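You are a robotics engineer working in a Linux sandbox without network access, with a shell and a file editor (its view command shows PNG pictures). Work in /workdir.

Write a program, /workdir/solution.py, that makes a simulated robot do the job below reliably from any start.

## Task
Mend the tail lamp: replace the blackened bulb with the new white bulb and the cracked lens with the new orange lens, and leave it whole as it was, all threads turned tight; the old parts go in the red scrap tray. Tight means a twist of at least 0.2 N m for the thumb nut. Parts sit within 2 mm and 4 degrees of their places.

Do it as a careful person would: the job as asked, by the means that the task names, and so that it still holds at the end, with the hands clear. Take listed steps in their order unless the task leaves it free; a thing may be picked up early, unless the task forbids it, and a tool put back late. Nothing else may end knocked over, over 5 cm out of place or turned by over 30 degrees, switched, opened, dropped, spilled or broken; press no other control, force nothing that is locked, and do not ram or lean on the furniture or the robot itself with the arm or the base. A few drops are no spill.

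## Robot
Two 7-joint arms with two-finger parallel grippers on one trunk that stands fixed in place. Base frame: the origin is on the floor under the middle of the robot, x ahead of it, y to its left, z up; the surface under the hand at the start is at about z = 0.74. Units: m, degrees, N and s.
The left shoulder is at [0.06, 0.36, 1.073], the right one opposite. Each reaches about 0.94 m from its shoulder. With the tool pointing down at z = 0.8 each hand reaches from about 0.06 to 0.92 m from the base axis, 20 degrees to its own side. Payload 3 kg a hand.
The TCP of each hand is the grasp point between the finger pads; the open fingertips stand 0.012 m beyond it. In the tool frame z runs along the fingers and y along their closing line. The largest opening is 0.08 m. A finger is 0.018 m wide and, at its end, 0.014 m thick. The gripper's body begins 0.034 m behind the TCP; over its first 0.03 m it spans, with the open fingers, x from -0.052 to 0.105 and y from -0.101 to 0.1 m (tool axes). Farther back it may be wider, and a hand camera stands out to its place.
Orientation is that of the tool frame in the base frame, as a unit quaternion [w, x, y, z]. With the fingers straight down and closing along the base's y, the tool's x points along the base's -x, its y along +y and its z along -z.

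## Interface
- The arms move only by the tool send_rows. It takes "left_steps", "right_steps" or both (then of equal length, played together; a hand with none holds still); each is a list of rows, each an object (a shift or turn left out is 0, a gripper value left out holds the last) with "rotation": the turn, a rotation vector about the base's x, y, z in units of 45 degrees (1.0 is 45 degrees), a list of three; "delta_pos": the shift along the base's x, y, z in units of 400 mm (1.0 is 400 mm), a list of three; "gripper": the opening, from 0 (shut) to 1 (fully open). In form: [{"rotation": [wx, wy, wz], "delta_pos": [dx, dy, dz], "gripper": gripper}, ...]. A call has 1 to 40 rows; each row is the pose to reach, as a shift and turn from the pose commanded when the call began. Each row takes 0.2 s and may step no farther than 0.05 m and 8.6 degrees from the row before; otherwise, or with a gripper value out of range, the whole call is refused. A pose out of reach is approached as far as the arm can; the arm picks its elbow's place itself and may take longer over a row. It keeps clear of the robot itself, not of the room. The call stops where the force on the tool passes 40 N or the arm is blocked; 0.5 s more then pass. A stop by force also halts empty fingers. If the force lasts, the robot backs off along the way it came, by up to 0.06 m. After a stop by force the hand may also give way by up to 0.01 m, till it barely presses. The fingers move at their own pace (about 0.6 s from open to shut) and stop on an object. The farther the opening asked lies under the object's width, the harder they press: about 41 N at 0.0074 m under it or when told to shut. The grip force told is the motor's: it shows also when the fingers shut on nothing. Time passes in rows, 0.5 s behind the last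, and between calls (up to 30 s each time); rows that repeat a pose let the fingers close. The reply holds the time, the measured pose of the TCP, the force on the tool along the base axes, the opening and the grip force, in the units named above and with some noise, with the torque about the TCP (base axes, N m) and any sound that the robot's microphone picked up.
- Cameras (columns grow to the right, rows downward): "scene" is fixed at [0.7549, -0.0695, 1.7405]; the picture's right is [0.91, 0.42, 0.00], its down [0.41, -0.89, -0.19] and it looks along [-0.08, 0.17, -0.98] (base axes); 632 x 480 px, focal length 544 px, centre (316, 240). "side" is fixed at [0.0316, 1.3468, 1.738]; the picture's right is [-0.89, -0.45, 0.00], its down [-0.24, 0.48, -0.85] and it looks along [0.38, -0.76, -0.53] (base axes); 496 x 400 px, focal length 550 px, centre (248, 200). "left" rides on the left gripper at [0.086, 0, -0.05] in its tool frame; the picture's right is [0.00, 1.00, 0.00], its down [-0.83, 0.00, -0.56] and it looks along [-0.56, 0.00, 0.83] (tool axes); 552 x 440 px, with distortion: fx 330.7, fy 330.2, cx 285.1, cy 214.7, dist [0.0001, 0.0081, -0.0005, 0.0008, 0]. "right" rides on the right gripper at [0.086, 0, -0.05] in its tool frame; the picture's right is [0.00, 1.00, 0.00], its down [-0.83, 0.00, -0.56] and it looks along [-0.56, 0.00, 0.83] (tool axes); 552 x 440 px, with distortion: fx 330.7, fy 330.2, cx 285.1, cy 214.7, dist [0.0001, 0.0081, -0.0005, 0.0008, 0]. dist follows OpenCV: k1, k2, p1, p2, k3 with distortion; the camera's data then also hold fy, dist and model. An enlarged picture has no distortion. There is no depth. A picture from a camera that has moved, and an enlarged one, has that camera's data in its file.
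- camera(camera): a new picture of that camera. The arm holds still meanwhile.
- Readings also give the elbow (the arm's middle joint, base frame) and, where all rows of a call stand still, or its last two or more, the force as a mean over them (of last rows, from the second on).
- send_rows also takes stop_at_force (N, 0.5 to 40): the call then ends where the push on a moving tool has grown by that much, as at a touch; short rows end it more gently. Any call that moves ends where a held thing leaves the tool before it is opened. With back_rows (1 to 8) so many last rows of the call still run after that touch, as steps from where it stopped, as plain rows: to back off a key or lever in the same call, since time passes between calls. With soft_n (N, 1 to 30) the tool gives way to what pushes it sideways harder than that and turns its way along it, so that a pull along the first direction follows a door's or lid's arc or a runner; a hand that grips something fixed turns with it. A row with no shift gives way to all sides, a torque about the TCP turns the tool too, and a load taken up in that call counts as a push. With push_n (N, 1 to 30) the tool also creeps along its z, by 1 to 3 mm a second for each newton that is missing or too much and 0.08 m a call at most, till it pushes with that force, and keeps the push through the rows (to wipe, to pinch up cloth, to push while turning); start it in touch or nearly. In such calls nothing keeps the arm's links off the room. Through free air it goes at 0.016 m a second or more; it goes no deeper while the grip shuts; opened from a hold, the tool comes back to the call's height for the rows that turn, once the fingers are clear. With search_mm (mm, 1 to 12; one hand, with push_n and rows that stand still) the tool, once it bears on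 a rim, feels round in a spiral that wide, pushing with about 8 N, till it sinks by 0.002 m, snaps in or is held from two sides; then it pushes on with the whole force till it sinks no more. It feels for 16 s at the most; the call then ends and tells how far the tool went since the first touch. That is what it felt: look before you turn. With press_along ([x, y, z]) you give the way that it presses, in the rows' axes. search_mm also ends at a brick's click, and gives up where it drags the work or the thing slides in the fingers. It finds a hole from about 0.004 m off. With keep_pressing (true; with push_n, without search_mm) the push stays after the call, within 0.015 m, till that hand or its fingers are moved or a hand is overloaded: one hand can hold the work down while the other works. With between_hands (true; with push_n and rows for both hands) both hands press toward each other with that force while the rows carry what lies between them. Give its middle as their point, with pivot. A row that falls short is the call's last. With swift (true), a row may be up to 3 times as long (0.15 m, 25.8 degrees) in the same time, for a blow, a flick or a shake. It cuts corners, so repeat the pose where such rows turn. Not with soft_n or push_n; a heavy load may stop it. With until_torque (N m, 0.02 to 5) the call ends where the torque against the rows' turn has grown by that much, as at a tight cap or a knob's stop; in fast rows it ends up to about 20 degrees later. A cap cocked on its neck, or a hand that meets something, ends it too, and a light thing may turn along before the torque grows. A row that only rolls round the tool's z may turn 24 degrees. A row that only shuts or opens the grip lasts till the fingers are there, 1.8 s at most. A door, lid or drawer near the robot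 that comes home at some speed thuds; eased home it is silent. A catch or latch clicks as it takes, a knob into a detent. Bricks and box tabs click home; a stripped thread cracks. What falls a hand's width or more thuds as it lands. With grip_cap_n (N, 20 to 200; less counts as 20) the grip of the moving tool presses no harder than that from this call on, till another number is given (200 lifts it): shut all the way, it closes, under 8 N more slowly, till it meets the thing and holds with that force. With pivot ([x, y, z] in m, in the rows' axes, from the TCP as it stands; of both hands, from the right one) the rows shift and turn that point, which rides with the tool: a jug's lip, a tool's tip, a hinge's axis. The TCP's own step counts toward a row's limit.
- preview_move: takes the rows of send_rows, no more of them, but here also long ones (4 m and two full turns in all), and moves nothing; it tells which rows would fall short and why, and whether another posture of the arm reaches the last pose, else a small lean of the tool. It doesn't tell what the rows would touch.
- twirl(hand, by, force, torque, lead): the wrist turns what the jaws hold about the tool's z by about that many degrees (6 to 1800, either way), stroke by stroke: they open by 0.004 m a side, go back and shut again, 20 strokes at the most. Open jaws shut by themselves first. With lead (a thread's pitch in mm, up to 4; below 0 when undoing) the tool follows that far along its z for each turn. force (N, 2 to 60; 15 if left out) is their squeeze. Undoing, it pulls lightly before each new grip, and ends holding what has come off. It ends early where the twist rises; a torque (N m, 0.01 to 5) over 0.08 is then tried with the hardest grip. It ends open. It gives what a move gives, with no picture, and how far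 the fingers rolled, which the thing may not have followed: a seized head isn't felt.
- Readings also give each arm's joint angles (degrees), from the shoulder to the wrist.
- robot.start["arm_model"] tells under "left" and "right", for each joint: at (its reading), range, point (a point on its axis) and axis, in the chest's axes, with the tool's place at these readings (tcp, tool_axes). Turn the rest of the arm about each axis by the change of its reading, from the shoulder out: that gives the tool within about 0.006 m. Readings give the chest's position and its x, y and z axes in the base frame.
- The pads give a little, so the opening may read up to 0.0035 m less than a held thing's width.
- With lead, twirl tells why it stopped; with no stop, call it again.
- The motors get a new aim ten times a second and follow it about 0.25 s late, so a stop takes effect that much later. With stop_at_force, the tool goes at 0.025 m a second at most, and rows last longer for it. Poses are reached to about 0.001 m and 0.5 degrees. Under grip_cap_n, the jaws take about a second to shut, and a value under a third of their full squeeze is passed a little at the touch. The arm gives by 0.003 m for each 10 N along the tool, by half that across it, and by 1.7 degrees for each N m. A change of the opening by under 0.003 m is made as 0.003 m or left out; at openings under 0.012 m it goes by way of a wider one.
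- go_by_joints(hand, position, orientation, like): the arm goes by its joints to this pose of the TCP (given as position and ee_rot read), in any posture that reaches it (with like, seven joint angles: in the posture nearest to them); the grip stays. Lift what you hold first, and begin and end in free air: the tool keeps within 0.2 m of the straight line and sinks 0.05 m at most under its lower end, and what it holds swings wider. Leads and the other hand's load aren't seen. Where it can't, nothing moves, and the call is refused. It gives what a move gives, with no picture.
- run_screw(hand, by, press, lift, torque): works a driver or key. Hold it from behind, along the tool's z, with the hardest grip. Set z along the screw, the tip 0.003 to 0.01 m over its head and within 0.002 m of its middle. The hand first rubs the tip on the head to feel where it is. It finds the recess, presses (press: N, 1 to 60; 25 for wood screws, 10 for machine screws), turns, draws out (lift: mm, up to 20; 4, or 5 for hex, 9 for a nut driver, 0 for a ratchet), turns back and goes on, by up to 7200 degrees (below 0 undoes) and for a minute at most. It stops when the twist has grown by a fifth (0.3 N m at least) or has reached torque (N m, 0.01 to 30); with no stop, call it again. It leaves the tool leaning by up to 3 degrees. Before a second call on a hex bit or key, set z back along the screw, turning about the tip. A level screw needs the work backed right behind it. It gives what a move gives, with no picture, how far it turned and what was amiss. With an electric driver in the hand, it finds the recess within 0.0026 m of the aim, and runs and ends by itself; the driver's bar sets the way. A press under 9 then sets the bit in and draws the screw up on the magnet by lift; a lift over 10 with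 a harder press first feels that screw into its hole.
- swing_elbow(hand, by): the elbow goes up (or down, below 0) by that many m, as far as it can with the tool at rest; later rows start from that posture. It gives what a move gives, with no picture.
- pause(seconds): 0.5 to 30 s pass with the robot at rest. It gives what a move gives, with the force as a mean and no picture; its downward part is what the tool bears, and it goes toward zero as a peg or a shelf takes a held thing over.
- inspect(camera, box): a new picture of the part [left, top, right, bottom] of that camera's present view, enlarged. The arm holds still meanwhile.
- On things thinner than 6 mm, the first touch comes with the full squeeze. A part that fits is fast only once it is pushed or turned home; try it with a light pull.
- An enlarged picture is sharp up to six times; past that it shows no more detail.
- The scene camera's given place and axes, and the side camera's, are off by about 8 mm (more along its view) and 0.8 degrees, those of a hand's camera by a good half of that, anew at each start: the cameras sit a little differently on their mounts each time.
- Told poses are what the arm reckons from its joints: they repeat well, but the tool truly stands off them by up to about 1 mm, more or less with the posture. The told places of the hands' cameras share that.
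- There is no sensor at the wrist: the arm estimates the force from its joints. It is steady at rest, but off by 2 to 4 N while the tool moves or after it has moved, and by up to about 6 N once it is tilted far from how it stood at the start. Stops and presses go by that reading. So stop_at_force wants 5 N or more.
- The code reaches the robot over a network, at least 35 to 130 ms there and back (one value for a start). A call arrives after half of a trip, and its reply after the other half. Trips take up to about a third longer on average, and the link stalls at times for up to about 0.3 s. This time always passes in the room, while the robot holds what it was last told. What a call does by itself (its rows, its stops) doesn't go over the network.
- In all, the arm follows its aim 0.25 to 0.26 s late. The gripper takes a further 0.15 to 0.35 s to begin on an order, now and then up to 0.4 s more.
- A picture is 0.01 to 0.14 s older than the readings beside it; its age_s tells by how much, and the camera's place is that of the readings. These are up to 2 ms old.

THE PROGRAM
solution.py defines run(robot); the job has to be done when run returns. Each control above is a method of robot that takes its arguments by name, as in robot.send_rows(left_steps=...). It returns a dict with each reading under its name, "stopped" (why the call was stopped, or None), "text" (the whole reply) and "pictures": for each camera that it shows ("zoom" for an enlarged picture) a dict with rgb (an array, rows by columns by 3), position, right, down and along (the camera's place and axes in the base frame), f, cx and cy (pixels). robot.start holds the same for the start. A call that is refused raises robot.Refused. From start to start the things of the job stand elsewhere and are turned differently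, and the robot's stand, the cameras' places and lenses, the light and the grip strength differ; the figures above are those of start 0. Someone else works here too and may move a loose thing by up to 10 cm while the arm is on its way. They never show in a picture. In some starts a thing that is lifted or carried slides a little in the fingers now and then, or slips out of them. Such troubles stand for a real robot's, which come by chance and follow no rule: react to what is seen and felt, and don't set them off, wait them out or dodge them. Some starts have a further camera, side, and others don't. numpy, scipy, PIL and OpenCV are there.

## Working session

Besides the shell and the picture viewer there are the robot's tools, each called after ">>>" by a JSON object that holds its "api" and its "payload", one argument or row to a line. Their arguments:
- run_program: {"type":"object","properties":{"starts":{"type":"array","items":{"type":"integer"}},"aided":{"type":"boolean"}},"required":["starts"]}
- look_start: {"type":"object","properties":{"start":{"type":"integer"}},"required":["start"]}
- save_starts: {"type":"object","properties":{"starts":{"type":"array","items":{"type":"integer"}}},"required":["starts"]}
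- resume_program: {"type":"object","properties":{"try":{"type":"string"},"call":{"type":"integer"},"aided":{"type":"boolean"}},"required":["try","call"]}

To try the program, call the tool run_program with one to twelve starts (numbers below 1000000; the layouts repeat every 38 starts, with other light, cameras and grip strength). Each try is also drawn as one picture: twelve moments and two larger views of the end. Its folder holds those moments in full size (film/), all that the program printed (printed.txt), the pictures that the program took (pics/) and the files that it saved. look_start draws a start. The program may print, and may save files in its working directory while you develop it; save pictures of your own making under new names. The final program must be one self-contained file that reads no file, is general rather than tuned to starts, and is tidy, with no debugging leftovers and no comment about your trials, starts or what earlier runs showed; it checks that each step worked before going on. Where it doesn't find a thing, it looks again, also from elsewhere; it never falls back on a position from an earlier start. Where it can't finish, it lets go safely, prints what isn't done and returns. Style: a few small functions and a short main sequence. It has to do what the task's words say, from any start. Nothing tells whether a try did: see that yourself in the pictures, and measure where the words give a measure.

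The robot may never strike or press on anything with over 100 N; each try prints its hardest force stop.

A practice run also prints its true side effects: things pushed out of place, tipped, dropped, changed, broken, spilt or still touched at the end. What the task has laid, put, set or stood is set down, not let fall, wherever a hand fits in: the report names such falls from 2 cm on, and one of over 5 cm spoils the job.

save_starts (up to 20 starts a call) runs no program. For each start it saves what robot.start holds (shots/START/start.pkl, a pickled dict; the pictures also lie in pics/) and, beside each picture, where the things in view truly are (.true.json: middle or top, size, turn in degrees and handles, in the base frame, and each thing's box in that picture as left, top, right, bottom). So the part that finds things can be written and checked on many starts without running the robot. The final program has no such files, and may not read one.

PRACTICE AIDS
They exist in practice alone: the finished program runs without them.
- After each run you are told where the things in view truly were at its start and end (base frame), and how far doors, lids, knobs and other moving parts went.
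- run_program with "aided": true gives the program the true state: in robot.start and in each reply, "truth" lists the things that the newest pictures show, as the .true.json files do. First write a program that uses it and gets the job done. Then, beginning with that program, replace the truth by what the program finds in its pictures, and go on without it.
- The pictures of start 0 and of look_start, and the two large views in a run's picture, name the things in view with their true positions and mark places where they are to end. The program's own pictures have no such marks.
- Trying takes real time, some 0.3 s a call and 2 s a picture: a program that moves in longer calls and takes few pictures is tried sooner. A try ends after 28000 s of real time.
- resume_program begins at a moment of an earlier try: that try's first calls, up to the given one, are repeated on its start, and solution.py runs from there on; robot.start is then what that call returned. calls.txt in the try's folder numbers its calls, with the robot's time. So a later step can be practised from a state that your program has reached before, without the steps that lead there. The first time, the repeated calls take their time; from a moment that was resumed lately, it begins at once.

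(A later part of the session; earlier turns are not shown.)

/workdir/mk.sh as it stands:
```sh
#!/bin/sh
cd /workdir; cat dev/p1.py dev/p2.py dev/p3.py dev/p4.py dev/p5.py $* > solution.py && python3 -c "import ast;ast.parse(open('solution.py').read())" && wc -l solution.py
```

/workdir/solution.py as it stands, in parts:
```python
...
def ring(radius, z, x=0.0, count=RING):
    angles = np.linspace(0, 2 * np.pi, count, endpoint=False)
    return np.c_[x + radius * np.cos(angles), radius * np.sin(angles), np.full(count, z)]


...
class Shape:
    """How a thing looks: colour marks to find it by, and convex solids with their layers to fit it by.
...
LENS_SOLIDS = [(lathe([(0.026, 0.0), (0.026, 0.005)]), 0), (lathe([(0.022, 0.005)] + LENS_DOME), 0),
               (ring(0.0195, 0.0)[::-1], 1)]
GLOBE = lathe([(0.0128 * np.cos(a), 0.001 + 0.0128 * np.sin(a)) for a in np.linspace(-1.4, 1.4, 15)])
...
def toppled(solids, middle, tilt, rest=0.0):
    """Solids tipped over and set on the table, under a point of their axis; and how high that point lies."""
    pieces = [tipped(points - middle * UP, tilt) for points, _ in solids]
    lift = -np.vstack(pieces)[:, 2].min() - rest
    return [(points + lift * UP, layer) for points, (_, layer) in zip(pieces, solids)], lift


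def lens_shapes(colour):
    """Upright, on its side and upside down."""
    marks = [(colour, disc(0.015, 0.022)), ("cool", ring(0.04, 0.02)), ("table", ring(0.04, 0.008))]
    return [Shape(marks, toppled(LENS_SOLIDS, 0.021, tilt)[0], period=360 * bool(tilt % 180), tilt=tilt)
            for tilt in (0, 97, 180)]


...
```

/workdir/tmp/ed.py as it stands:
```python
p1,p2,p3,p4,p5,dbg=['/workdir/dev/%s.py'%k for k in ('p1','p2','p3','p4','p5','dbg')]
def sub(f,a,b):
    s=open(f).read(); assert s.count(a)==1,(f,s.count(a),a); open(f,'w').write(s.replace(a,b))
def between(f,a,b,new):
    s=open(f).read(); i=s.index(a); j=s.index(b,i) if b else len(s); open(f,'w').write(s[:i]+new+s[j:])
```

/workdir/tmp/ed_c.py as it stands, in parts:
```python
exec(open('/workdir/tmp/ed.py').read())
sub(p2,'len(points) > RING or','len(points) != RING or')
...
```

```bash
cd /workdir && cat dev/p5.py
```

```text
# ---------------------------------------------------------------- the steps

STROKE, STROKE_LEAD, THREAD = 80.0, 0.00022, 0.006
LAMP_GRIP = 0.0315


def survey(bench):
    views = bench.look_round()
    bench.find_lamp(views)
    for hand in reversed(bench.hands):
        views += bench.calibrate(hand, views)
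    bench.room.note(views, afresh=True)
    for hand, part in ((bench.right, bench.tray), (bench.left, bench.new_lens), (bench.left, bench.new_bulb)):
        if not any(measure([view for view in views if view.hand is seer], part) for seer in (hand, hand.other)):
            bench.locate(hand, part)


def work_pose(bench):
    """The nearest pose of the lamp, by a free way, at which both hands can work on it."""
    room, lamp = bench.room, bench.lamp
    heights = np.maximum(bench.heights("lamp", bench.new_lens, bench.new_bulb), LOW * (room.inland < 0.01))
    heights[room.under(placed(LAMP_FOOT, lamp), 0.008)] = 0.0
    roomy, leaflet = ndimage.maximum_filter(heights, 7), ndimage.distance_transform_edt(heights < 0.06) * room.CELL
    shifts = grid(0.015 * np.arange(-18, 9), 0.015 * np.arange(-16, 17), [0.0])
    best, goal = 3.0, None
    for yaw in [lamp[3], *range(-114, -65, 8)]:
        turned, centres = wrap(yaw - lamp[3]), lamp[:3] + shifts
        moved = np.linalg.norm(shifts, axis=1) + 0.001 * abs(turned)
        costs = moved + 0.03 * (moved > 0) + 2 * (abs(wrap(yaw + 90)) > 27)
        for stage in np.linspace(0.125, 1, 8):
            foot = lamp[:3] + stage * shifts[:, None] + turn(lamp[3] + stage * turned).apply(LAMP_FOOT)
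            costs += 20 * room.overlap(heights, foot)
        costs += 0.3 * room.overlap(roomy, foot) * (moved > 0)
        for x in (-STUD, STUD):
            nuts = centres + x * unit(yaw) + 0.05 * UP
            costs += bench.left.strain(nuts, yaw) + 10 * np.maximum(0.135 - leaflet[room.index(nuts)], 0)
        costs += 0.5 * bench.right.strain(centres + SOCKET * unit(yaw) + 0.05 * UP, yaw + 180)
        if costs.min() < best:
            best, goal = costs.min(), pose_at(centres[costs.argmin()], yaw)
    if goal is None:
        raise Trouble("there is no room to work on the lamp")
    return goal


def slide_lamp(bench, goal):
    """Takes the lamp by its sides and slides it over the table."""
    hand, offsets = bench.left, np.array([0.0, -0.03, 0.03, -0.06, 0.06, -0.085])
    bench.see_lamp(hand)
    yaw, grips = hand.along(bench.lamp), grid(offsets, [0.0], [LAMP_GRIP])
    end_yaw, heights = yaw + wrap(goal[3] - bench.lamp[3]), bench.heights("lamp")
    at_end = placed(grips, goal)[:, None] + attitude(end_yaw).apply(hand_points(0.08))
    costs = abs(offsets) + 0.3 * hand.strain(placed(grips, goal), end_yaw) + 10 * bench.room.overlap(heights, at_end)
    point, _, _ = bench.plan(hand, placed(grips, bench.lamp), {(yaw, 0.0): costs}, 0.08, heights)
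    grip = turn(-bench.lamp[3]).apply(point - bench.lamp[:3])
    bench.travel(hand, point + 0.06 * UP, yaw, opening=0.08)
    if not bench.track(bench.look(hand)):
        raise Trouble("the lamp has been moved")
    bench.lower(hand, placed(grip, bench.lamp), hand.along(bench.lamp), 0.0, "lamp")
    hand.clasp("lamp", 0.064, 200, 0.005)
    hand.go(placed(grip, goal), end_yaw, step=0.005, stop_at_force=18)
    lamp_yaw = goal[3] + hand.stance[0] - end_yaw
    bench.lamp = pose_at(at(hand.pos - turn(lamp_yaw).apply(grip), TABLE), lamp_yaw)
    hand.let_go()
    hand.back_off(0.06)
    bench.see_lamp(hand)
    if not in_place(bench.lamp, goal):
        raise Trouble("the lamp didn't slide all the way")


def swept(bench, goal, margin):
    return bench.room.under(np.vstack([placed(LAMP_FOOT, pose) for pose in (bench.lamp, goal)]), margin)


def draw_lamp_near(bench):
    goal = work_pose(bench)
    if not in_place(bench.lamp, goal):
        bench.lamp_home = bench.lamp.copy() if bench.lamp_home is None else bench.lamp_home
        bench.reserved = swept(bench, goal, 0.025)
        for part in (bench.new_lens, bench.new_bulb):
            if part.place == "table" and bench.reserved[bench.room.index(part.outline())].any():
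                bench.pick(bench.left, part)
                bench.park(bench.left)
        slide_lamp(bench, goal)
    bench.reserved, bench.work_place = False, bench.lamp.copy()


def strokes(hand, count, way, shut=0.021):
    """Turns a nut by short strokes, which keep the fingers off the lens beside it; way 1 undoes it."""
    rows = []
    for done in range(count):
        before, after = (way * STROKE_LEAD * k * UP for k in (done, done + 1))
        turns = [way * angle * UP for angle in np.linspace(0, STROKE, 5)]
        rows += [(before, turns[0], shut)] + [(after, spin, shut) for spin in turns[1:]]
        rows += [(after, spin, 0.032) for spin in reversed(turns)]
    hand.send(rows, grip_cap_n=200)


def uncatch(hand, point, yaw):
    """A nut that has caught on the very start of its thread comes off only after a turn in."""
    hand.settle(point, yaw + STROKE / 2)
    strokes(hand, 4, -1)
    hand.settle(point - 4 * STROKE_LEAD * UP, yaw - STROKE / 2)
    for _ in range(2):
        strokes(hand, 4, 1)


def unscrew(bench, nut):
    hand, place = bench.left, nut.place
    if place not in ("lamp", "astray"):
        return
    bench.see_lamp(hand)
    yaw, _ = bench.reach_for(hand, nut, {(hand.along(bench.lamp), 0.0): 0.0})
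    nut.pose[2] = TABLE + BEZEL_TOP + THREAD
    point = nut.pose[:3] + nut.grip * UP
    hand.grip(0.032)
    if place == "lamp":
        hand.settle(point - THREAD * UP, yaw - STROKE / 2)
        for shut in [0.017] + [0.021] * 7:
            strokes(hand, 4, 1, shut)
    for again in range(6):
        if again or place == "astray":
            uncatch(hand, point, yaw)
        hand.settle(point, yaw)
        hand.take(nut, (yaw, 0.0))
        if hand.lifts_freely(0.004, 0.02):
            return bench.park(hand)
        nut.place, hand.load = place, None
        hand.go(point, yaw)
        hand.grip(0.032)
    raise Trouble("the thumb nut doesn't come off")


def take_off_bezel(bench):
    if bench.bezel.place == "lamp":
        bench.see_lamp(bench.left)
        bench.pick(bench.left, bench.bezel)
        bench.park(bench.left)


def scrap(bench, part):
    tray, hand = bench.tray, bench.user(part)
    if part.place == "tray":
        return
    bench.locate(hand, tray)
    if part.place == "lamp":
        bench.see_lamp(hand)
    bench.hand_over(part)
    bench.pick(hand, part)
    offsets = grid(np.linspace(-0.045, 0.045, 13), np.linspace(-0.024, 0.024, 7), [TRAY_FLOOR])
    costs = abs(abs(offsets[:, 0]) - 0.035)
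    stances = {(hand.bearing(tray.pose), lean): costs + 0.03 + 0.001 * lean for lean in (10, 18)}
    stances.update(ranked(tray.pose[3] + np.array([0, 180, 90, -90]), hand.load_stance[1], costs))
    bench.set_down(hand, placed(offsets, tray.pose), stances, bench.heights())
    if not bench.in_tray(part):
        part.lose(part.pose)
        raise Trouble(f"the {part.name} isn't in the tray")


def loosen_bulb(bench):
    """The left hand pulls the old bulb out of its catch while the right hand holds the lamp down."""
    left, right, bulb = bench.left, bench.right, bench.old_bulb
    if left.askew > 30:
        left.retire()
    view = bench.see_lamp(left)
    if share([view], "dark", placed(disc(0.009, 0.0) + bulb.seat, bench.lamp)) < 0.2:
        raise Trouble("the bulb under the cracked lens isn't the blackened one")
    yaw, lean = bench.reach_for(left, bulb, {(bench.lamp[3], 22.0): 0.0}, above=0.002)
    left.clasp(bulb.name, bulb.width, 35)
    start = left.pos
    right.go(bench.on_lamp(0.14, 0, 0.17), yaw + 180, 22, opening=0.0, grip_cap_n=30)
    right.go(bench.on_lamp(0.003, 0, LENS_TOP + 0.026), yaw + 180, 22, step=0.02, stop_at_force=10)
    if abs(right.feel_for(TABLE + LENS_TOP + 0.0145, 0.004)) > 0.004:
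        raise Trouble("the right hand doesn't rest on the lamp")
    right.press(24, 0.003)
    before = left.push
    for _ in range(8):
        heard = left.shift(0.002 * UP, hold=1).get("heard")
        free = bool(heard) or (left.pos[2] > start[2] + 0.005 and left.push > before - 4)
        if free:
            break
    left.go(start + 0.003 * free * UP, yaw, lean)
    left.let_go()
    right.shift(0.025 * UP, 0.008)
    right.go(bench.on_lamp(0.14, 0, 0.17), yaw + 180, 22)
    left.back_off()
    if not free:
        raise Trouble("the blackened bulb doesn't come out")


def fit_bulb(bench):
    hand, bulb = bench.left, bench.new_bulb
    hand.heard = ""
    point, yaw = bench.offer(bulb, 0.016), hand.along(bench.lamp)
    for k in range(9):
        if hand.pos[2] > point[2] + 0.009:
            hand.go(at(hand.pos, point[2] + 0.02), yaw)
            hand.settle(point + (0.0014 + 0.00012 * k) * unit(yaw + 180 + 137 * k) + 0.02 * UP, yaw)
            hand.touch_down(0.024)
    if hand.pos[2] > point[2] + 0.009:
        raise Trouble("the new bulb doesn't find its socket")
    hand.shift(hand.press(32, 0.0015) * 0.0004 * UP)
    if "snap" not in hand.heard:
        raise Trouble("the new bulb doesn't snap home")
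    bench.release(bulb)


def fit_lens(bench):
    if bench.feel_in(bench.new_lens, 0.006) > 0.0025:
        raise Trouble("the new lens doesn't go into its seat")
    bench.release(bench.new_lens)
    bench.feel_seated(bench.new_lens)


def fit_bezel(bench):
    hand, point = bench.left, bench.offer(bench.bezel, 0.024)
    for _ in range(3):
        if hand.pos[2] > point[2] + 0.0025:
            hand.wriggle(hand.along(bench.lamp))
            hand.touch_down(hand.pos[2] - point[2] + 0.004)
    if hand.pos[2] > point[2] + 0.0025:
        raise Trouble("the bezel doesn't go down over the studs")
    bench.release(bench.bezel)


def tighten(hand, point, yaw):
    """One slow stroke with the hardest grip; tells whether the twist rose at once."""
    hand.settle(point, yaw + STROKE / 2)
    hand.clasp("thumb nut", 0.0242, 200)
    rows = [(np.zeros(3), -angle * UP, None) for angle in np.linspace(5, STROKE, 16)]
    stopped = hand.send(rows, until_torque=0.36)["stopped"]
    turned = wrap(yaw + STROKE / 2 - hand.stance[0])
    hand.grip(0.032)
    return "torque" in (stopped or "") and turned < 30


def screw_on(bench, nut):
    hand = bench.left
    unscrew(bench, nut)
    if bench.feel_in(nut, 0.014) > THREAD + 0.003:
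        raise Trouble("the thumb nut doesn't find its stud")
    nut.place, hand.load = "lamp", None
    point, yaw = at(hand.pos, TABLE + BEZEL_TOP + nut.grip), hand.along(bench.lamp)
    hand.grip(0.032)
    hand.settle(point + THREAD * UP, yaw + STROKE / 2)
    for _ in range(6):
        strokes(hand, 4, -1)
    tight = any(tighten(hand, point, yaw) and tighten(hand, point, yaw) for _ in range(16))
    hand.settle(point, yaw)
    hand.back_off()
    bench.feel_seated(nut)
    if not tight:
        raise Trouble("the thumb nut doesn't get tight")


def put_lamp_back(bench):
    bench.work_place, home = None, bench.lamp_home
    if home is not None and not (swept(bench, home, 0.0) & bench.room.under(bench.tray.outline())).any():
        slide_lamp(bench, home)


def clear_hands(bench):
    bench.free_hands()
    for hand in bench.hands:
        hand.retire()


def attempt(bench, task, step, *arguments):
    """Does a step, starting it afresh after trouble; tells whether it got done."""
    for again in range(7):
        try:
            if step is not clear_hands:
                if again:
                    bench.recover()
                if bench.work_place is not None and not in_place(bench.lamp, bench.work_place, 0.03, 12):
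                    draw_lamp_near(bench)
            step(bench, *arguments)
            return True
        except Exception as trouble:
            print(f"Trying to {task}: {trouble}")
    return False


def run(robot):
    bench = Bench(robot)
    steps = [("find the things", survey),
             ("bring the lamp within reach", draw_lamp_near),
             *(("undo a thumb nut", unscrew, nut) for nut in bench.nuts),
             ("take off the bezel", take_off_bezel),
             ("scrap the cracked lens", scrap, bench.old_lens),
             ("loosen the blackened bulb", loosen_bulb),
             ("scrap the blackened bulb", scrap, bench.old_bulb),
             ("fit the new bulb", fit_bulb),
             ("fit the new lens", fit_lens),
             ("put the bezel back", fit_bezel),
             *(("screw a thumb nut tight", screw_on, nut) for nut in bench.nuts),
             ("put the lamp back", put_lamp_back)]
    while steps and attempt(bench, *steps[0]):
        steps.pop(0)
    attempt(bench, "clear the hands", clear_hands)
    print("Not done: " + "; ".join(step[0] for step in steps) if steps else "The tail lamp is mended.")
```

```bash
cd /workdir && python3 - <<'EOF'
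exec(open('/workdir/tmp/ed.py').read())
sub(p3, "(ring(0.0195, 0.0)[::-1], 1)]", "(ring(0.019, 0.0)[::-1], 1)]")
sub(p3, '''    return [Shape(marks, toppled(LENS_SOLIDS, 0.021, tilt)[0], period=360 * bool(tilt % 180), tilt=tilt)
            for tilt in (0, 97, 180)]''', '''    return [Shape(marks, toppled(LENS_SOLIDS, 0.021, tilt)[0], period=360 * bool(tilt % 180), sure=sure, tilt=tilt)
            for tilt, sure in ((0, 0.55), (99, 0.75), (180, 0.75))]''')
EOF
./mk.sh && awk 'length>120' solution.py; grep -n "dbg\|truth\|open(" solution.py; python3 -m pyflakes solution.py 2>&1 | head; diff clean_v2.py solution.py; cp solution.py clean_v3.py; cp -r dev dev_057
```

```text
1554 solution.py
python3.13: No module named pyflakes
335c335,336
< LENS_SOLIDS = [(lathe([(0.026, 0.0), (0.026, 0.005)]), 0), (lathe([(0.022, 0.005)] + LENS_DOME), 0)]
---
> LENS_SOLIDS = [(lathe([(0.026, 0.0), (0.026, 0.005)]), 0), (lathe([(0.022, 0.005)] + LENS_DOME), 0),
>                (ring(0.019, 0.0)[::-1], 1)]
348a350,356
> def toppled(solids, middle, tilt, rest=0.0):
>     """Solids tipped over and set on the table, under a point of their axis; and how high that point lies."""
>     pieces = [tipped(points - middle * UP, tilt) for points, _ in solids]
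>     lift = -np.vstack(pieces)[:, 2].min() - rest
>     return [(points + lift * UP, layer) for points, (_, layer) in zip(pieces, solids)], lift
> 
> 
349a358
>     """Upright, on its side and upside down."""
351c360,361
<     return [Shape(marks, LENS_SOLIDS)]
---
>     return [Shape(marks, toppled(LENS_SOLIDS, 0.021, tilt)[0], period=360 * bool(tilt % 180), sure=sure, tilt=tilt)
>             for tilt, sure in ((0, 0.55), (99, 0.75), (180, 0.75))]
366,368c376
<     pieces = [tipped(points - 0.0104 * UP, tilt) for points, _ in NUT_SOLIDS]
<     lift = -np.vstack(pieces)[:, 2].min() - rest
<     solids = [(points + lift * UP, layer) for points, (_, layer) in zip(pieces, NUT_SOLIDS)]
---
>     solids, lift = toppled(NUT_SOLIDS, 0.0104, tilt, rest)
528a537,538
>             with suppress(Trouble):
>                 self.grip(self.load_width + 0.016)
1044c1054,1055
<         hand.take(part, stance, 200 if part is self.bezel else 28, 0.022 if part in self.bulbs else 0.003)
---
>         spare = 0.022 if part in self.bulbs else 0.01 if part.lying else 0.003
>         hand.take(part, stance, 200 if part is self.bezel else 28, spare)
```

>>> {"api": "run_program", "payload": {
  "starts": [3003,3006,3009,3012,3015,3018,3021,3024,3027,3030,3033,3036]
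}}

```text
start 3003: the program ran to its end; ended at 994 s after 492 calls; force stops 0; side effects: none; picture: runs/057_start3003/film.png
truly, at the start (base frame, m): tail lamp body middle [0.643, 0.118, 0.766], turned -106.0 degrees; orange lens middle [0.529, 0.319, 0.76], turned 11.0 degrees; red lens middle [0.643, 0.118, 0.782], turned -106.0 degrees; white lens middle [0.626, 0.058, 0.782], turned -106.0 degrees; chrome bezel middle [0.643, 0.118, 0.773], turned -106.0 degrees; white bulb middle [0.632, 0.356, 0.751], turned -73.0 degrees; thumb nut middle [0.672, 0.219, 0.786], turned -106.0 degrees; thumb nut middle [0.614, 0.016, 0.786], turned -106.0 degrees; cracked lens middle [0.66, 0.177, 0.782], turned -106.0 degrees; red scrap tray inside top [0.67, -0.155, 0.744], turned -90.0 degrees; red scrap tray middle [0.67, -0.155, 0.755], turned -90.0 degrees; drilled block middle [0.69, 0.435, 0.749], turned -90.0 degrees
truly, at the end (base frame, m): tail lamp body middle [0.64, 0.115, 0.766], turned -106.0 degrees; orange lens middle [0.658, 0.175, 0.782], turned 11.0 degrees; red lens middle [0.64, 0.115, 0.782], turned -107.0 degrees; white lens middle [0.623, 0.056, 0.782], turned -107.0 degrees; chrome bezel middle [0.64, 0.115, 0.773], turned -106.0 degrees; white bulb middle [0.658, 0.175, 0.768], turned -141.0 degrees; thumb nut middle [0.67, 0.217, 0.786], turned 122.0 degrees; thumb nut middle [0.611, 0.013, 0.786], turned -151.0 degrees; blackened bulb middle [0.679, -0.11, 0.766], turned -89.0 degrees; cracked lens middle [0.671, -0.172, 0.764], turned 0.0 degrees; red scrap tray inside top [0.67, -0.155, 0.744], turned -90.0 degrees; drilled block middle [0.69, 0.435, 0.749], turned -90.0 degrees
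The tail lamp is mended.

start 3006: the program ran to its end; ended at 972 s after 447 calls; force stops 0; side effects: none; picture: runs/057_start3006/film.png
truly, at the start (base frame, m): tail lamp body middle [0.531, 0.089, 0.766], turned -81.0 degrees; orange lens middle [0.677, 0.112, 0.76], turned -179.0 degrees; red lens middle [0.531, 0.089, 0.782], turned -81.0 degrees; white lens middle [0.54, 0.027, 0.782], turned -81.0 degrees; chrome bezel middle [0.531, 0.089, 0.773], turned -81.0 degrees; white bulb middle [0.705, 0.293, 0.751], turned 113.0 degrees; thumb nut middle [0.515, 0.193, 0.786], turned -81.0 degrees; thumb nut middle [0.547, -0.016, 0.786], turned -81.0 degrees; cracked lens middle [0.521, 0.15, 0.782], turned -81.0 degrees; red scrap tray inside top [0.67, -0.155, 0.744], turned -90.0 degrees; red scrap tray middle [0.67, -0.155, 0.755], turned -90.0 degrees; drilled block middle [0.69, 0.435, 0.749], turned -90.0 degrees
truly, at the end (base frame, m): tail lamp body middle [0.528, 0.088, 0.766], turned -81.0 degrees; orange lens middle [0.519, 0.149, 0.782], turned -180.0 degrees; red lens middle [0.528, 0.088, 0.782], turned -82.0 degrees; white lens middle [0.537, 0.027, 0.782], turned -82.0 degrees; chrome bezel middle [0.527, 0.088, 0.773], turned -81.0 degrees; white bulb middle [0.519, 0.15, 0.768], turned -151.0 degrees; thumb nut middle [0.512, 0.193, 0.786], turned 158.0 degrees; thumb nut middle [0.544, -0.016, 0.786], turned -48.0 degrees; blackened bulb middle [0.678, -0.11, 0.766], turned -90.0 degrees; cracked lens middle [0.669, -0.171, 0.764], turned 0.0 degrees; red scrap tray inside top [0.67, -0.155, 0.744], turned -90.0 degrees; drilled block middle [0.69, 0.435, 0.749], turned -90.0 degrees
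The tail lamp is mended.

start 3009: the program ran to its end; ended at 1000 s after 472 calls; force stops 0; side effects: none; picture: runs/057_start3009/film.png
truly, at the start (base frame, m): tail lamp body middle [0.541, 0.177, 0.766], turned -153.0 degrees; orange lens middle [0.456, 0.345, 0.76], turned -86.0 degrees; red lens middle [0.541, 0.177, 0.782], turned -153.0 degrees; white lens middle [0.486, 0.149, 0.782], turned -153.0 degrees; chrome bezel middle [0.541, 0.177, 0.773], turned -153.0 degrees; white bulb middle [0.495, 0.448, 0.751], turned -111.0 degrees; thumb nut middle [0.635, 0.226, 0.786], turned -153.0 degrees; thumb nut middle [0.446, 0.128, 0.786], turned -153.0 degrees; cracked lens middle [0.596, 0.206, 0.782], turned -153.0 degrees; red scrap tray inside top [0.62, -0.155, 0.744], turned -90.0 degrees; red scrap tray middle [0.62, -0.155, 0.755], turned -90.0 degrees; drilled block middle [0.64, 0.435, 0.749], turned -90.0 degrees
truly, at the end (base frame, m): tail lamp body middle [0.54, 0.176, 0.766], turned -151.0 degrees; orange lens middle [0.594, 0.206, 0.782], turned -140.0 degrees; red lens middle [0.54, 0.177, 0.782], turned -154.0 degrees; white lens middle [0.485, 0.147, 0.782], turned -162.0 degrees; chrome bezel middle [0.54, 0.177, 0.773], turned -152.0 degrees; white bulb middle [0.594, 0.206, 0.768], turned -66.0 degrees; thumb nut middle [0.633, 0.227, 0.786], turned 127.0 degrees; thumb nut middle [0.447, 0.126, 0.786], turned 173.0 degrees; blackened bulb middle [0.644, -0.2, 0.766], turned -91.0 degrees; cracked lens middle [0.647, -0.15, 0.764], turned 0.0 degrees; red scrap tray inside top [0.62, -0.155, 0.744], turned -90.0 degrees; drilled block middle [0.64, 0.435, 0.749], turned -90.0 degrees
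The tail lamp is mended.

start 3012: the program ran to its end; ended at 1073 s after 500 calls; force stops 0; side effects: none; picture: runs/057_start3012/film.png
truly, at the start (base frame, m): tail lamp body middle [0.773, 0.021, 0.766], turned -55.0 degrees; orange lens middle [0.599, 0.257, 0.76], turned 151.0 degrees; red lens middle [0.773, 0.021, 0.782], turned -55.0 degrees; white lens middle [0.809, -0.03, 0.782], turned -55.0 degrees; chrome bezel middle [0.773, 0.021, 0.773], turned -55.0 degrees; white bulb middle [0.672, 0.247, 0.751], turned 52.0 degrees; thumb nut middle [0.713, 0.109, 0.786], turned -55.0 degrees; thumb nut middle [0.834, -0.066, 0.786], turned -55.0 degrees; cracked lens middle [0.738, 0.072, 0.782], turned -55.0 degrees; red scrap tray inside top [0.77, -0.255, 0.744], turned -90.0 degrees; drilled block middle [0.79, 0.335, 0.749], turned -90.0 degrees; red scrap tray middle [0.77, -0.255, 0.755], turned -90.0 degrees
truly, at the end (base frame, m): tail lamp body middle [0.771, 0.023, 0.766], turned -55.0 degrees; orange lens middle [0.735, 0.074, 0.782], turned 167.0 degrees; red lens middle [0.771, 0.023, 0.782], turned -58.0 degrees; white lens middle [0.806, -0.028, 0.782], turned -58.0 degrees; chrome bezel middle [0.77, 0.023, 0.773], turned -55.0 degrees; white bulb middle [0.736, 0.074, 0.768], turned -43.0 degrees; thumb nut middle [0.71, 0.11, 0.786], turned -178.0 degrees; thumb nut middle [0.831, -0.064, 0.786], turned -97.0 degrees; blackened bulb middle [0.777, -0.301, 0.766], turned -88.0 degrees; cracked lens middle [0.772, -0.239, 0.764], turned -1.0 degrees; red scrap tray inside top [0.77, -0.255, 0.744], turned -90.0 degrees
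The tail lamp is mended.

start 3015: the program ran to its end; ended at 1050 s after 517 calls; force stops 0; side effects: none; picture: runs/057_start3015/film.png
truly, at the start (base frame, m): tail lamp body middle [0.814, 0.099, 0.766], turned -102.0 degrees; orange lens middle [0.708, 0.303, 0.76], turned -3.0 degrees; red lens middle [0.814, 0.099, 0.782], turned -102.0 degrees; white lens middle [0.802, 0.039, 0.782], turned -102.0 degrees; chrome bezel middle [0.814, 0.099, 0.773], turned -102.0 degrees; white bulb middle [0.785, 0.278, 0.751], turned -99.0 degrees; thumb nut middle [0.836, 0.203, 0.786], turned -102.0 degrees; thumb nut middle [0.793, -0.004, 0.786], turned -102.0 degrees; cracked lens middle [0.827, 0.16, 0.782], turned -102.0 degrees; red scrap tray inside top [0.82, -0.155, 0.744], turned -90.0 degrees; red scrap tray middle [0.82, -0.155, 0.755], turned -90.0 degrees
truly, at the end (base frame, m): tail lamp body middle [0.813, 0.098, 0.766], turned -102.0 degrees; orange lens middle [0.826, 0.159, 0.782], turned 26.0 degrees; red lens middle [0.813, 0.098, 0.782], turned -102.0 degrees; white lens middle [0.8, 0.037, 0.782], turned -103.0 degrees; chrome bezel middle [0.813, 0.097, 0.773], turned -103.0 degrees; white bulb middle [0.827, 0.159, 0.768], turned -152.0 degrees; thumb nut middle [0.836, 0.202, 0.786], turned 144.0 degrees; thumb nut middle [0.791, -0.005, 0.786], turned -132.0 degrees; blackened bulb middle [0.795, -0.125, 0.766], turned -68.0 degrees; cracked lens middle [0.812, -0.173, 0.764], turned -166.0 degrees; red scrap tray inside top [0.818, -0.155, 0.744], turned -89.0 degrees
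The tail lamp is mended.

start 3018: the program ran to its end; ended at 875 s after 425 calls; force stops 0; side effects: none; picture: runs/057_start3018/film.png
truly, at the start (base frame, m): tail lamp body middle [0.745, 0.054, 0.766], turned -66.0 degrees; orange lens middle [0.602, 0.271, 0.76], turned 162.0 degrees; red lens middle [0.745, 0.054, 0.782], turned -66.0 degrees; white lens middle [0.77, -0.003, 0.782], turned -66.0 degrees; chrome bezel middle [0.745, 0.054, 0.773], turned -66.0 degrees; white bulb middle [0.535, 0.413, 0.751], turned -82.0 degrees; thumb nut middle [0.702, 0.15, 0.786], turned -66.0 degrees; thumb nut middle [0.788, -0.043, 0.786], turned -66.0 degrees; cracked lens middle [0.72, 0.11, 0.782], turned -66.0 degrees; red scrap tray inside top [0.72, -0.205, 0.744], turned -90.0 degrees; red scrap tray middle [0.72, -0.205, 0.755], turned -90.0 degrees; drilled block middle [0.74, 0.385, 0.749], turned -90.0 degrees
truly, at the end (base frame, m): tail lamp body middle [0.654, 0.069, 0.766], turned -65.0 degrees; orange lens middle [0.628, 0.125, 0.782], turned 166.0 degrees; red lens middle [0.655, 0.069, 0.782], turned -64.0 degrees; white lens middle [0.681, 0.013, 0.782], turned -67.0 degrees; chrome bezel middle [0.655, 0.069, 0.774], turned -64.0 degrees; white bulb middle [0.628, 0.125, 0.768], turned 160.0 degrees; thumb nut middle [0.609, 0.165, 0.786], turned 105.0 degrees; thumb nut middle [0.633, -0.004, 0.747], turned -20.0 degrees; blackened bulb middle [0.703, -0.167, 0.766], turned -89.0 degrees; cracked lens middle [0.719, -0.219, 0.764], turned 0.0 degrees; red scrap tray inside top [0.72, -0.205, 0.744], turned -90.0 degrees; drilled block middle [0.74, 0.385, 0.749], turned -90.0 degrees
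Trying to screw a thumb nut tight: the thumb nut slipped out of the fingers
Trying to screw a thumb nut tight: the left hand finds no room or doesn't reach
Trying to screw a thumb nut tight: the left hand finds no room or doesn't reach
Trying to screw a thumb nut tight: the left hand finds no room or doesn't reach
Trying to screw a thumb nut tight: the left hand finds no room or doesn't reach
Trying to screw a thumb nut tight: the left hand finds no room or doesn't reach
Trying to screw a thumb nut tight: the left hand finds no room or doesn't reach
Not done: screw a thumb nut tight; put the lamp back

start 3021: the program ran to its end; ended at 1097 s after 539 calls; force stops 0; side effects: none; picture: runs/057_start3021/film.png
truly, at the start (base frame, m): tail lamp body middle [0.715, 0.007, 0.766], turned -65.0 degrees; orange lens middle [0.549, 0.044, 0.76], turned -142.0 degrees; red lens middle [0.715, 0.007, 0.782], turned -65.0 degrees; white lens middle [0.742, -0.049, 0.782], turned -65.0 degrees; chrome bezel middle [0.715, 0.007, 0.773], turned -65.0 degrees; white bulb middle [0.593, 0.325, 0.751], turned 7.0 degrees; thumb nut middle [0.67, 0.103, 0.786], turned -65.0 degrees; thumb nut middle [0.76, -0.089, 0.786], turned -65.0 degrees; cracked lens middle [0.689, 0.063, 0.782], turned -65.0 degrees; red scrap tray inside top [0.67, -0.255, 0.744], turned -90.0 degrees; drilled block middle [0.69, 0.335, 0.749], turned -90.0 degrees; red scrap tray middle [0.67, -0.255, 0.755], turned -90.0 degrees
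truly, at the end (base frame, m): tail lamp body middle [0.714, 0.008, 0.766], turned -65.0 degrees; orange lens middle [0.688, 0.064, 0.782], turned -179.0 degrees; red lens middle [0.714, 0.008, 0.782], turned -69.0 degrees; white lens middle [0.74, -0.049, 0.782], turned -67.0 degrees; chrome bezel middle [0.714, 0.007, 0.773], turned -65.0 degrees; white bulb middle [0.688, 0.065, 0.768], turned -174.0 degrees; thumb nut middle [0.67, 0.105, 0.786], turned 141.0 degrees; thumb nut middle [0.758, -0.088, 0.786], turned -138.0 degrees; blackened bulb middle [0.696, -0.292, 0.766], turned -90.0 degrees; cracked lens middle [0.669, -0.241, 0.764], turned 0.0 degrees; red scrap tray inside top [0.671, -0.255, 0.744], turned -90.0 degrees; drilled block middle [0.69, 0.335, 0.749], turned -90.0 degrees; red scrap tray middle [0.671, -0.255, 0.755], turned -90.0 degrees
Trying to put the bezel back: the bezel slipped out of the fingers
The tail lamp is mended.

start 3024: the program ran to its end; ended at 1022 s after 481 calls; force stops 0; side effects: none; picture: runs/057_start3024/film.png
truly, at the start (base frame, m): tail lamp body middle [0.703, 0.143, 0.766], turned -114.0 degrees; orange lens middle [0.689, 0.482, 0.76], turned -156.0 degrees; red lens middle [0.703, 0.143, 0.782], turned -114.0 degrees; white lens middle [0.678, 0.086, 0.782], turned -114.0 degrees; chrome bezel middle [0.703, 0.143, 0.773], turned -114.0 degrees; white bulb middle [0.843, 0.285, 0.751], turned -24.0 degrees; thumb nut middle [0.746, 0.24, 0.786], turned -114.0 degrees; thumb nut middle [0.66, 0.046, 0.786], turned -114.0 degrees; cracked lens middle [0.728, 0.2, 0.782], turned -114.0 degrees; red scrap tray inside top [0.77, -0.155, 0.744], turned -90.0 degrees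; red scrap tray middle [0.77, -0.155, 0.755], turned -90.0 degrees; drilled block middle [0.79, 0.435, 0.749], turned -90.0 degrees
truly, at the end (base frame, m): tail lamp body middle [0.703, 0.141, 0.766], turned -114.0 degrees; orange lens middle [0.728, 0.198, 0.782], turned 106.0 degrees; red lens middle [0.703, 0.141, 0.782], turned -114.0 degrees; white lens middle [0.678, 0.084, 0.782], turned -114.0 degrees; chrome bezel middle [0.703, 0.142, 0.773], turned -114.0 degrees; white bulb middle [0.728, 0.198, 0.768], turned -158.0 degrees; thumb nut middle [0.745, 0.238, 0.786], turned 82.0 degrees; thumb nut middle [0.661, 0.044, 0.786], turned -111.0 degrees; blackened bulb middle [0.753, -0.111, 0.766], turned -89.0 degrees; cracked lens middle [0.77, -0.169, 0.764], turned 0.0 degrees; red scrap tray inside top [0.77, -0.155, 0.744], turned -90.0 degrees
The tail lamp is mended.

start 3027: the program ran to its end; ended at 1014 s after 472 calls; force stops 0; side effects: none; picture: runs/057_start3027/film.png
truly, at the start (base frame, m): tail lamp body middle [0.641, 0.075, 0.766], turned -99.0 degrees; orange lens middle [0.605, 0.342, 0.76], turned 42.0 degrees; red lens middle [0.641, 0.075, 0.782], turned -99.0 degrees; white lens middle [0.631, 0.014, 0.782], turned -99.0 degrees; chrome bezel middle [0.641, 0.075, 0.773], turned -99.0 degrees; white bulb middle [0.688, 0.26, 0.751], turned 102.0 degrees; thumb nut middle [0.657, 0.18, 0.786], turned -99.0 degrees; thumb nut middle [0.624, -0.029, 0.786], turned -99.0 degrees; cracked lens middle [0.651, 0.136, 0.782], turned -99.0 degrees; red scrap tray inside top [0.72, -0.155, 0.744], turned -90.0 degrees; drilled block middle [0.74, 0.435, 0.749], turned -90.0 degrees; red scrap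 tray middle [0.72, -0.155, 0.755], turned -90.0 degrees
truly, at the end (base frame, m): tail lamp body middle [0.64, 0.07, 0.766], turned -99.0 degrees; orange lens middle [0.649, 0.131, 0.782], turned 42.0 degrees; red lens middle [0.639, 0.07, 0.782], turned -99.0 degrees; white lens middle [0.631, 0.009, 0.782], turned -99.0 degrees; chrome bezel middle [0.64, 0.071, 0.773], turned -99.0 degrees; white bulb middle [0.649, 0.131, 0.768], turned -111.0 degrees; thumb nut middle [0.656, 0.174, 0.786], turned 180.0 degrees; thumb nut middle [0.624, -0.035, 0.786], turned -172.0 degrees; blackened bulb middle [0.728, -0.109, 0.766], turned -90.0 degrees; cracked lens middle [0.72, -0.169, 0.764], turned 0.0 degrees; red scrap tray inside top [0.72, -0.155, 0.744], turned -90.0 degrees; drilled block middle [0.74, 0.435, 0.749], turned -90.0 degrees
The tail lamp is mended.

start 3030: the program ran to its end; ended at 980 s after 450 calls; force stops 0; side effects: none; picture: runs/057_start3030/film.png
truly, at the start (base frame, m): tail lamp body middle [0.571, -0.009, 0.766], turned -80.0 degrees; orange lens middle [0.459, 0.349, 0.76], turned 19.0 degrees; red lens middle [0.571, -0.009, 0.782], turned -80.0 degrees; white lens middle [0.582, -0.07, 0.782], turned -80.0 degrees; chrome bezel middle [0.571, -0.009, 0.773], turned -80.0 degrees; white bulb middle [0.538, 0.274, 0.751], turned 2.0 degrees; thumb nut middle [0.553, 0.095, 0.786], turned -80.0 degrees; thumb nut middle [0.589, -0.114, 0.786], turned -80.0 degrees; cracked lens middle [0.56, 0.052, 0.782], turned -80.0 degrees; red scrap tray inside top [0.62, -0.255, 0.744], turned -90.0 degrees; red scrap tray middle [0.62, -0.255, 0.755], turned -90.0 degrees; drilled block middle [0.64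, 0.335, 0.749], turned -90.0 degrees
truly, at the end (base frame, m): tail lamp body middle [0.57, -0.003, 0.766], turned -81.0 degrees; orange lens middle [0.561, 0.059, 0.782], turned 20.0 degrees; red lens middle [0.57, -0.003, 0.782], turned -74.0 degrees; white lens middle [0.58, -0.064, 0.782], turned -77.0 degrees; chrome bezel middle [0.57, -0.004, 0.773], turned -81.0 degrees; white bulb middle [0.561, 0.059, 0.768], turned -31.0 degrees; thumb nut middle [0.554, 0.102, 0.786], turned 155.0 degrees; thumb nut middle [0.587, -0.107, 0.786], turned -67.0 degrees; blackened bulb middle [0.635, -0.293, 0.766], turned -90.0 degrees; cracked lens middle [0.62, -0.241, 0.764], turned 1.0 degrees; red scrap tray inside top [0.62, -0.255, 0.744], turned -90.0 degrees; drilled block middle [0.64, 0.335, 0.749], turned -90.0 degrees; red scrap tray middle [0.62, -0.255, 0.755], turned -90.0 degrees
The tail lamp is mended.

start 3033: the program ran to its end; ended at 1036 s after 480 calls; force stops 0; side effects: none; picture: runs/057_start3033/film.png
truly, at the start (base frame, m): tail lamp body middle [0.764, 0.102, 0.766], turned -111.0 degrees; orange lens middle [0.605, 0.353, 0.76], turned 45.0 degrees; red lens middle [0.764, 0.102, 0.782], turned -111.0 degrees; white lens middle [0.742, 0.044, 0.782], turned -111.0 degrees; chrome bezel middle [0.764, 0.102, 0.773], turned -111.0 degrees; white bulb middle [0.919, 0.183, 0.751], turned -9.0 degrees; thumb nut middle [0.802, 0.201, 0.786], turned -111.0 degrees; thumb nut middle [0.726, 0.003, 0.786], turned -111.0 degrees; cracked lens middle [0.786, 0.16, 0.782], turned -111.0 degrees; red scrap tray inside top [0.77, -0.155, 0.744], turned -90.0 degrees; drilled block middle [0.79, 0.435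, 0.749], turned -90.0 degrees; red scrap tray middle [0.77, -0.155, 0.755], turned -90.0 degrees
truly, at the end (base frame, m): tail lamp body middle [0.763, 0.101, 0.766], turned -112.0 degrees; orange lens middle [0.786, 0.159, 0.782], turned 43.0 degrees; red lens middle [0.763, 0.1, 0.782], turned -112.0 degrees; white lens middle [0.74, 0.043, 0.782], turned -112.0 degrees; chrome bezel middle [0.762, 0.1, 0.773], turned -112.0 degrees; white bulb middle [0.786, 0.159, 0.768], turned -145.0 degrees; thumb nut middle [0.802, 0.199, 0.786], turned 117.0 degrees; thumb nut middle [0.724, 0.002, 0.786], turned -153.0 degrees; blackened bulb middle [0.771, -0.109, 0.766], turned -90.0 degrees; cracked lens middle [0.769, -0.17, 0.764], turned 1.0 degrees; red scrap tray inside top [0.77, -0.155, 0.744], turned -90.0 degrees
The tail lamp is mended.

start 3036: the program ran to its end; ended at 1042 s after 487 calls; force stops 0; side effects: none; picture: runs/057_start3036/film.png
truly, at the start (base frame, m): tail lamp body middle [0.574, 0.174, 0.766], turned -23.0 degrees; orange lens middle [0.477, 0.407, 0.76], turned 125.0 degrees; red lens middle [0.574, 0.174, 0.782], turned -23.0 degrees; white lens middle [0.631, 0.149, 0.782], turned -23.0 degrees; chrome bezel middle [0.574, 0.174, 0.773], turned -23.0 degrees; white bulb middle [0.536, 0.348, 0.751], turned -135.0 degrees; thumb nut middle [0.476, 0.216, 0.786], turned -23.0 degrees; thumb nut middle [0.671, 0.132, 0.786], turned -23.0 degrees; cracked lens middle [0.517, 0.198, 0.782], turned -23.0 degrees; red scrap tray inside top [0.62, -0.155, 0.744], turned -90.0 degrees; drilled block middle [0.596, 0.414, 0.749], turned -91.0 degrees; red scrap tray middle [0.62, -0.155, 0.755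], turned -90.0 degrees
truly, at the end (base frame, m): tail lamp body middle [0.575, 0.174, 0.766], turned -24.0 degrees; orange lens middle [0.517, 0.2, 0.782], turned 167.0 degrees; red lens middle [0.575, 0.174, 0.782], turned -24.0 degrees; white lens middle [0.631, 0.15, 0.782], turned -24.0 degrees; chrome bezel middle [0.574, 0.174, 0.773], turned -24.0 degrees; white bulb middle [0.518, 0.199, 0.768], turned -128.0 degrees; thumb nut middle [0.477, 0.217, 0.786], turned -128.0 degrees; thumb nut middle [0.672, 0.132, 0.786], turned -69.0 degrees; blackened bulb middle [0.613, -0.11, 0.766], turned -92.0 degrees; cracked lens middle [0.619, -0.17, 0.764], turned 0.0 degrees; red scrap tray inside top [0.62, -0.155, 0.744], turned -90.0 degrees; drilled block middle [0.596, 0.414, 0.749], turned -91.0 degrees; spanner middle [0.667, -0.734, 0.964], turned -86.0 degrees
The tail lamp is mended.
```

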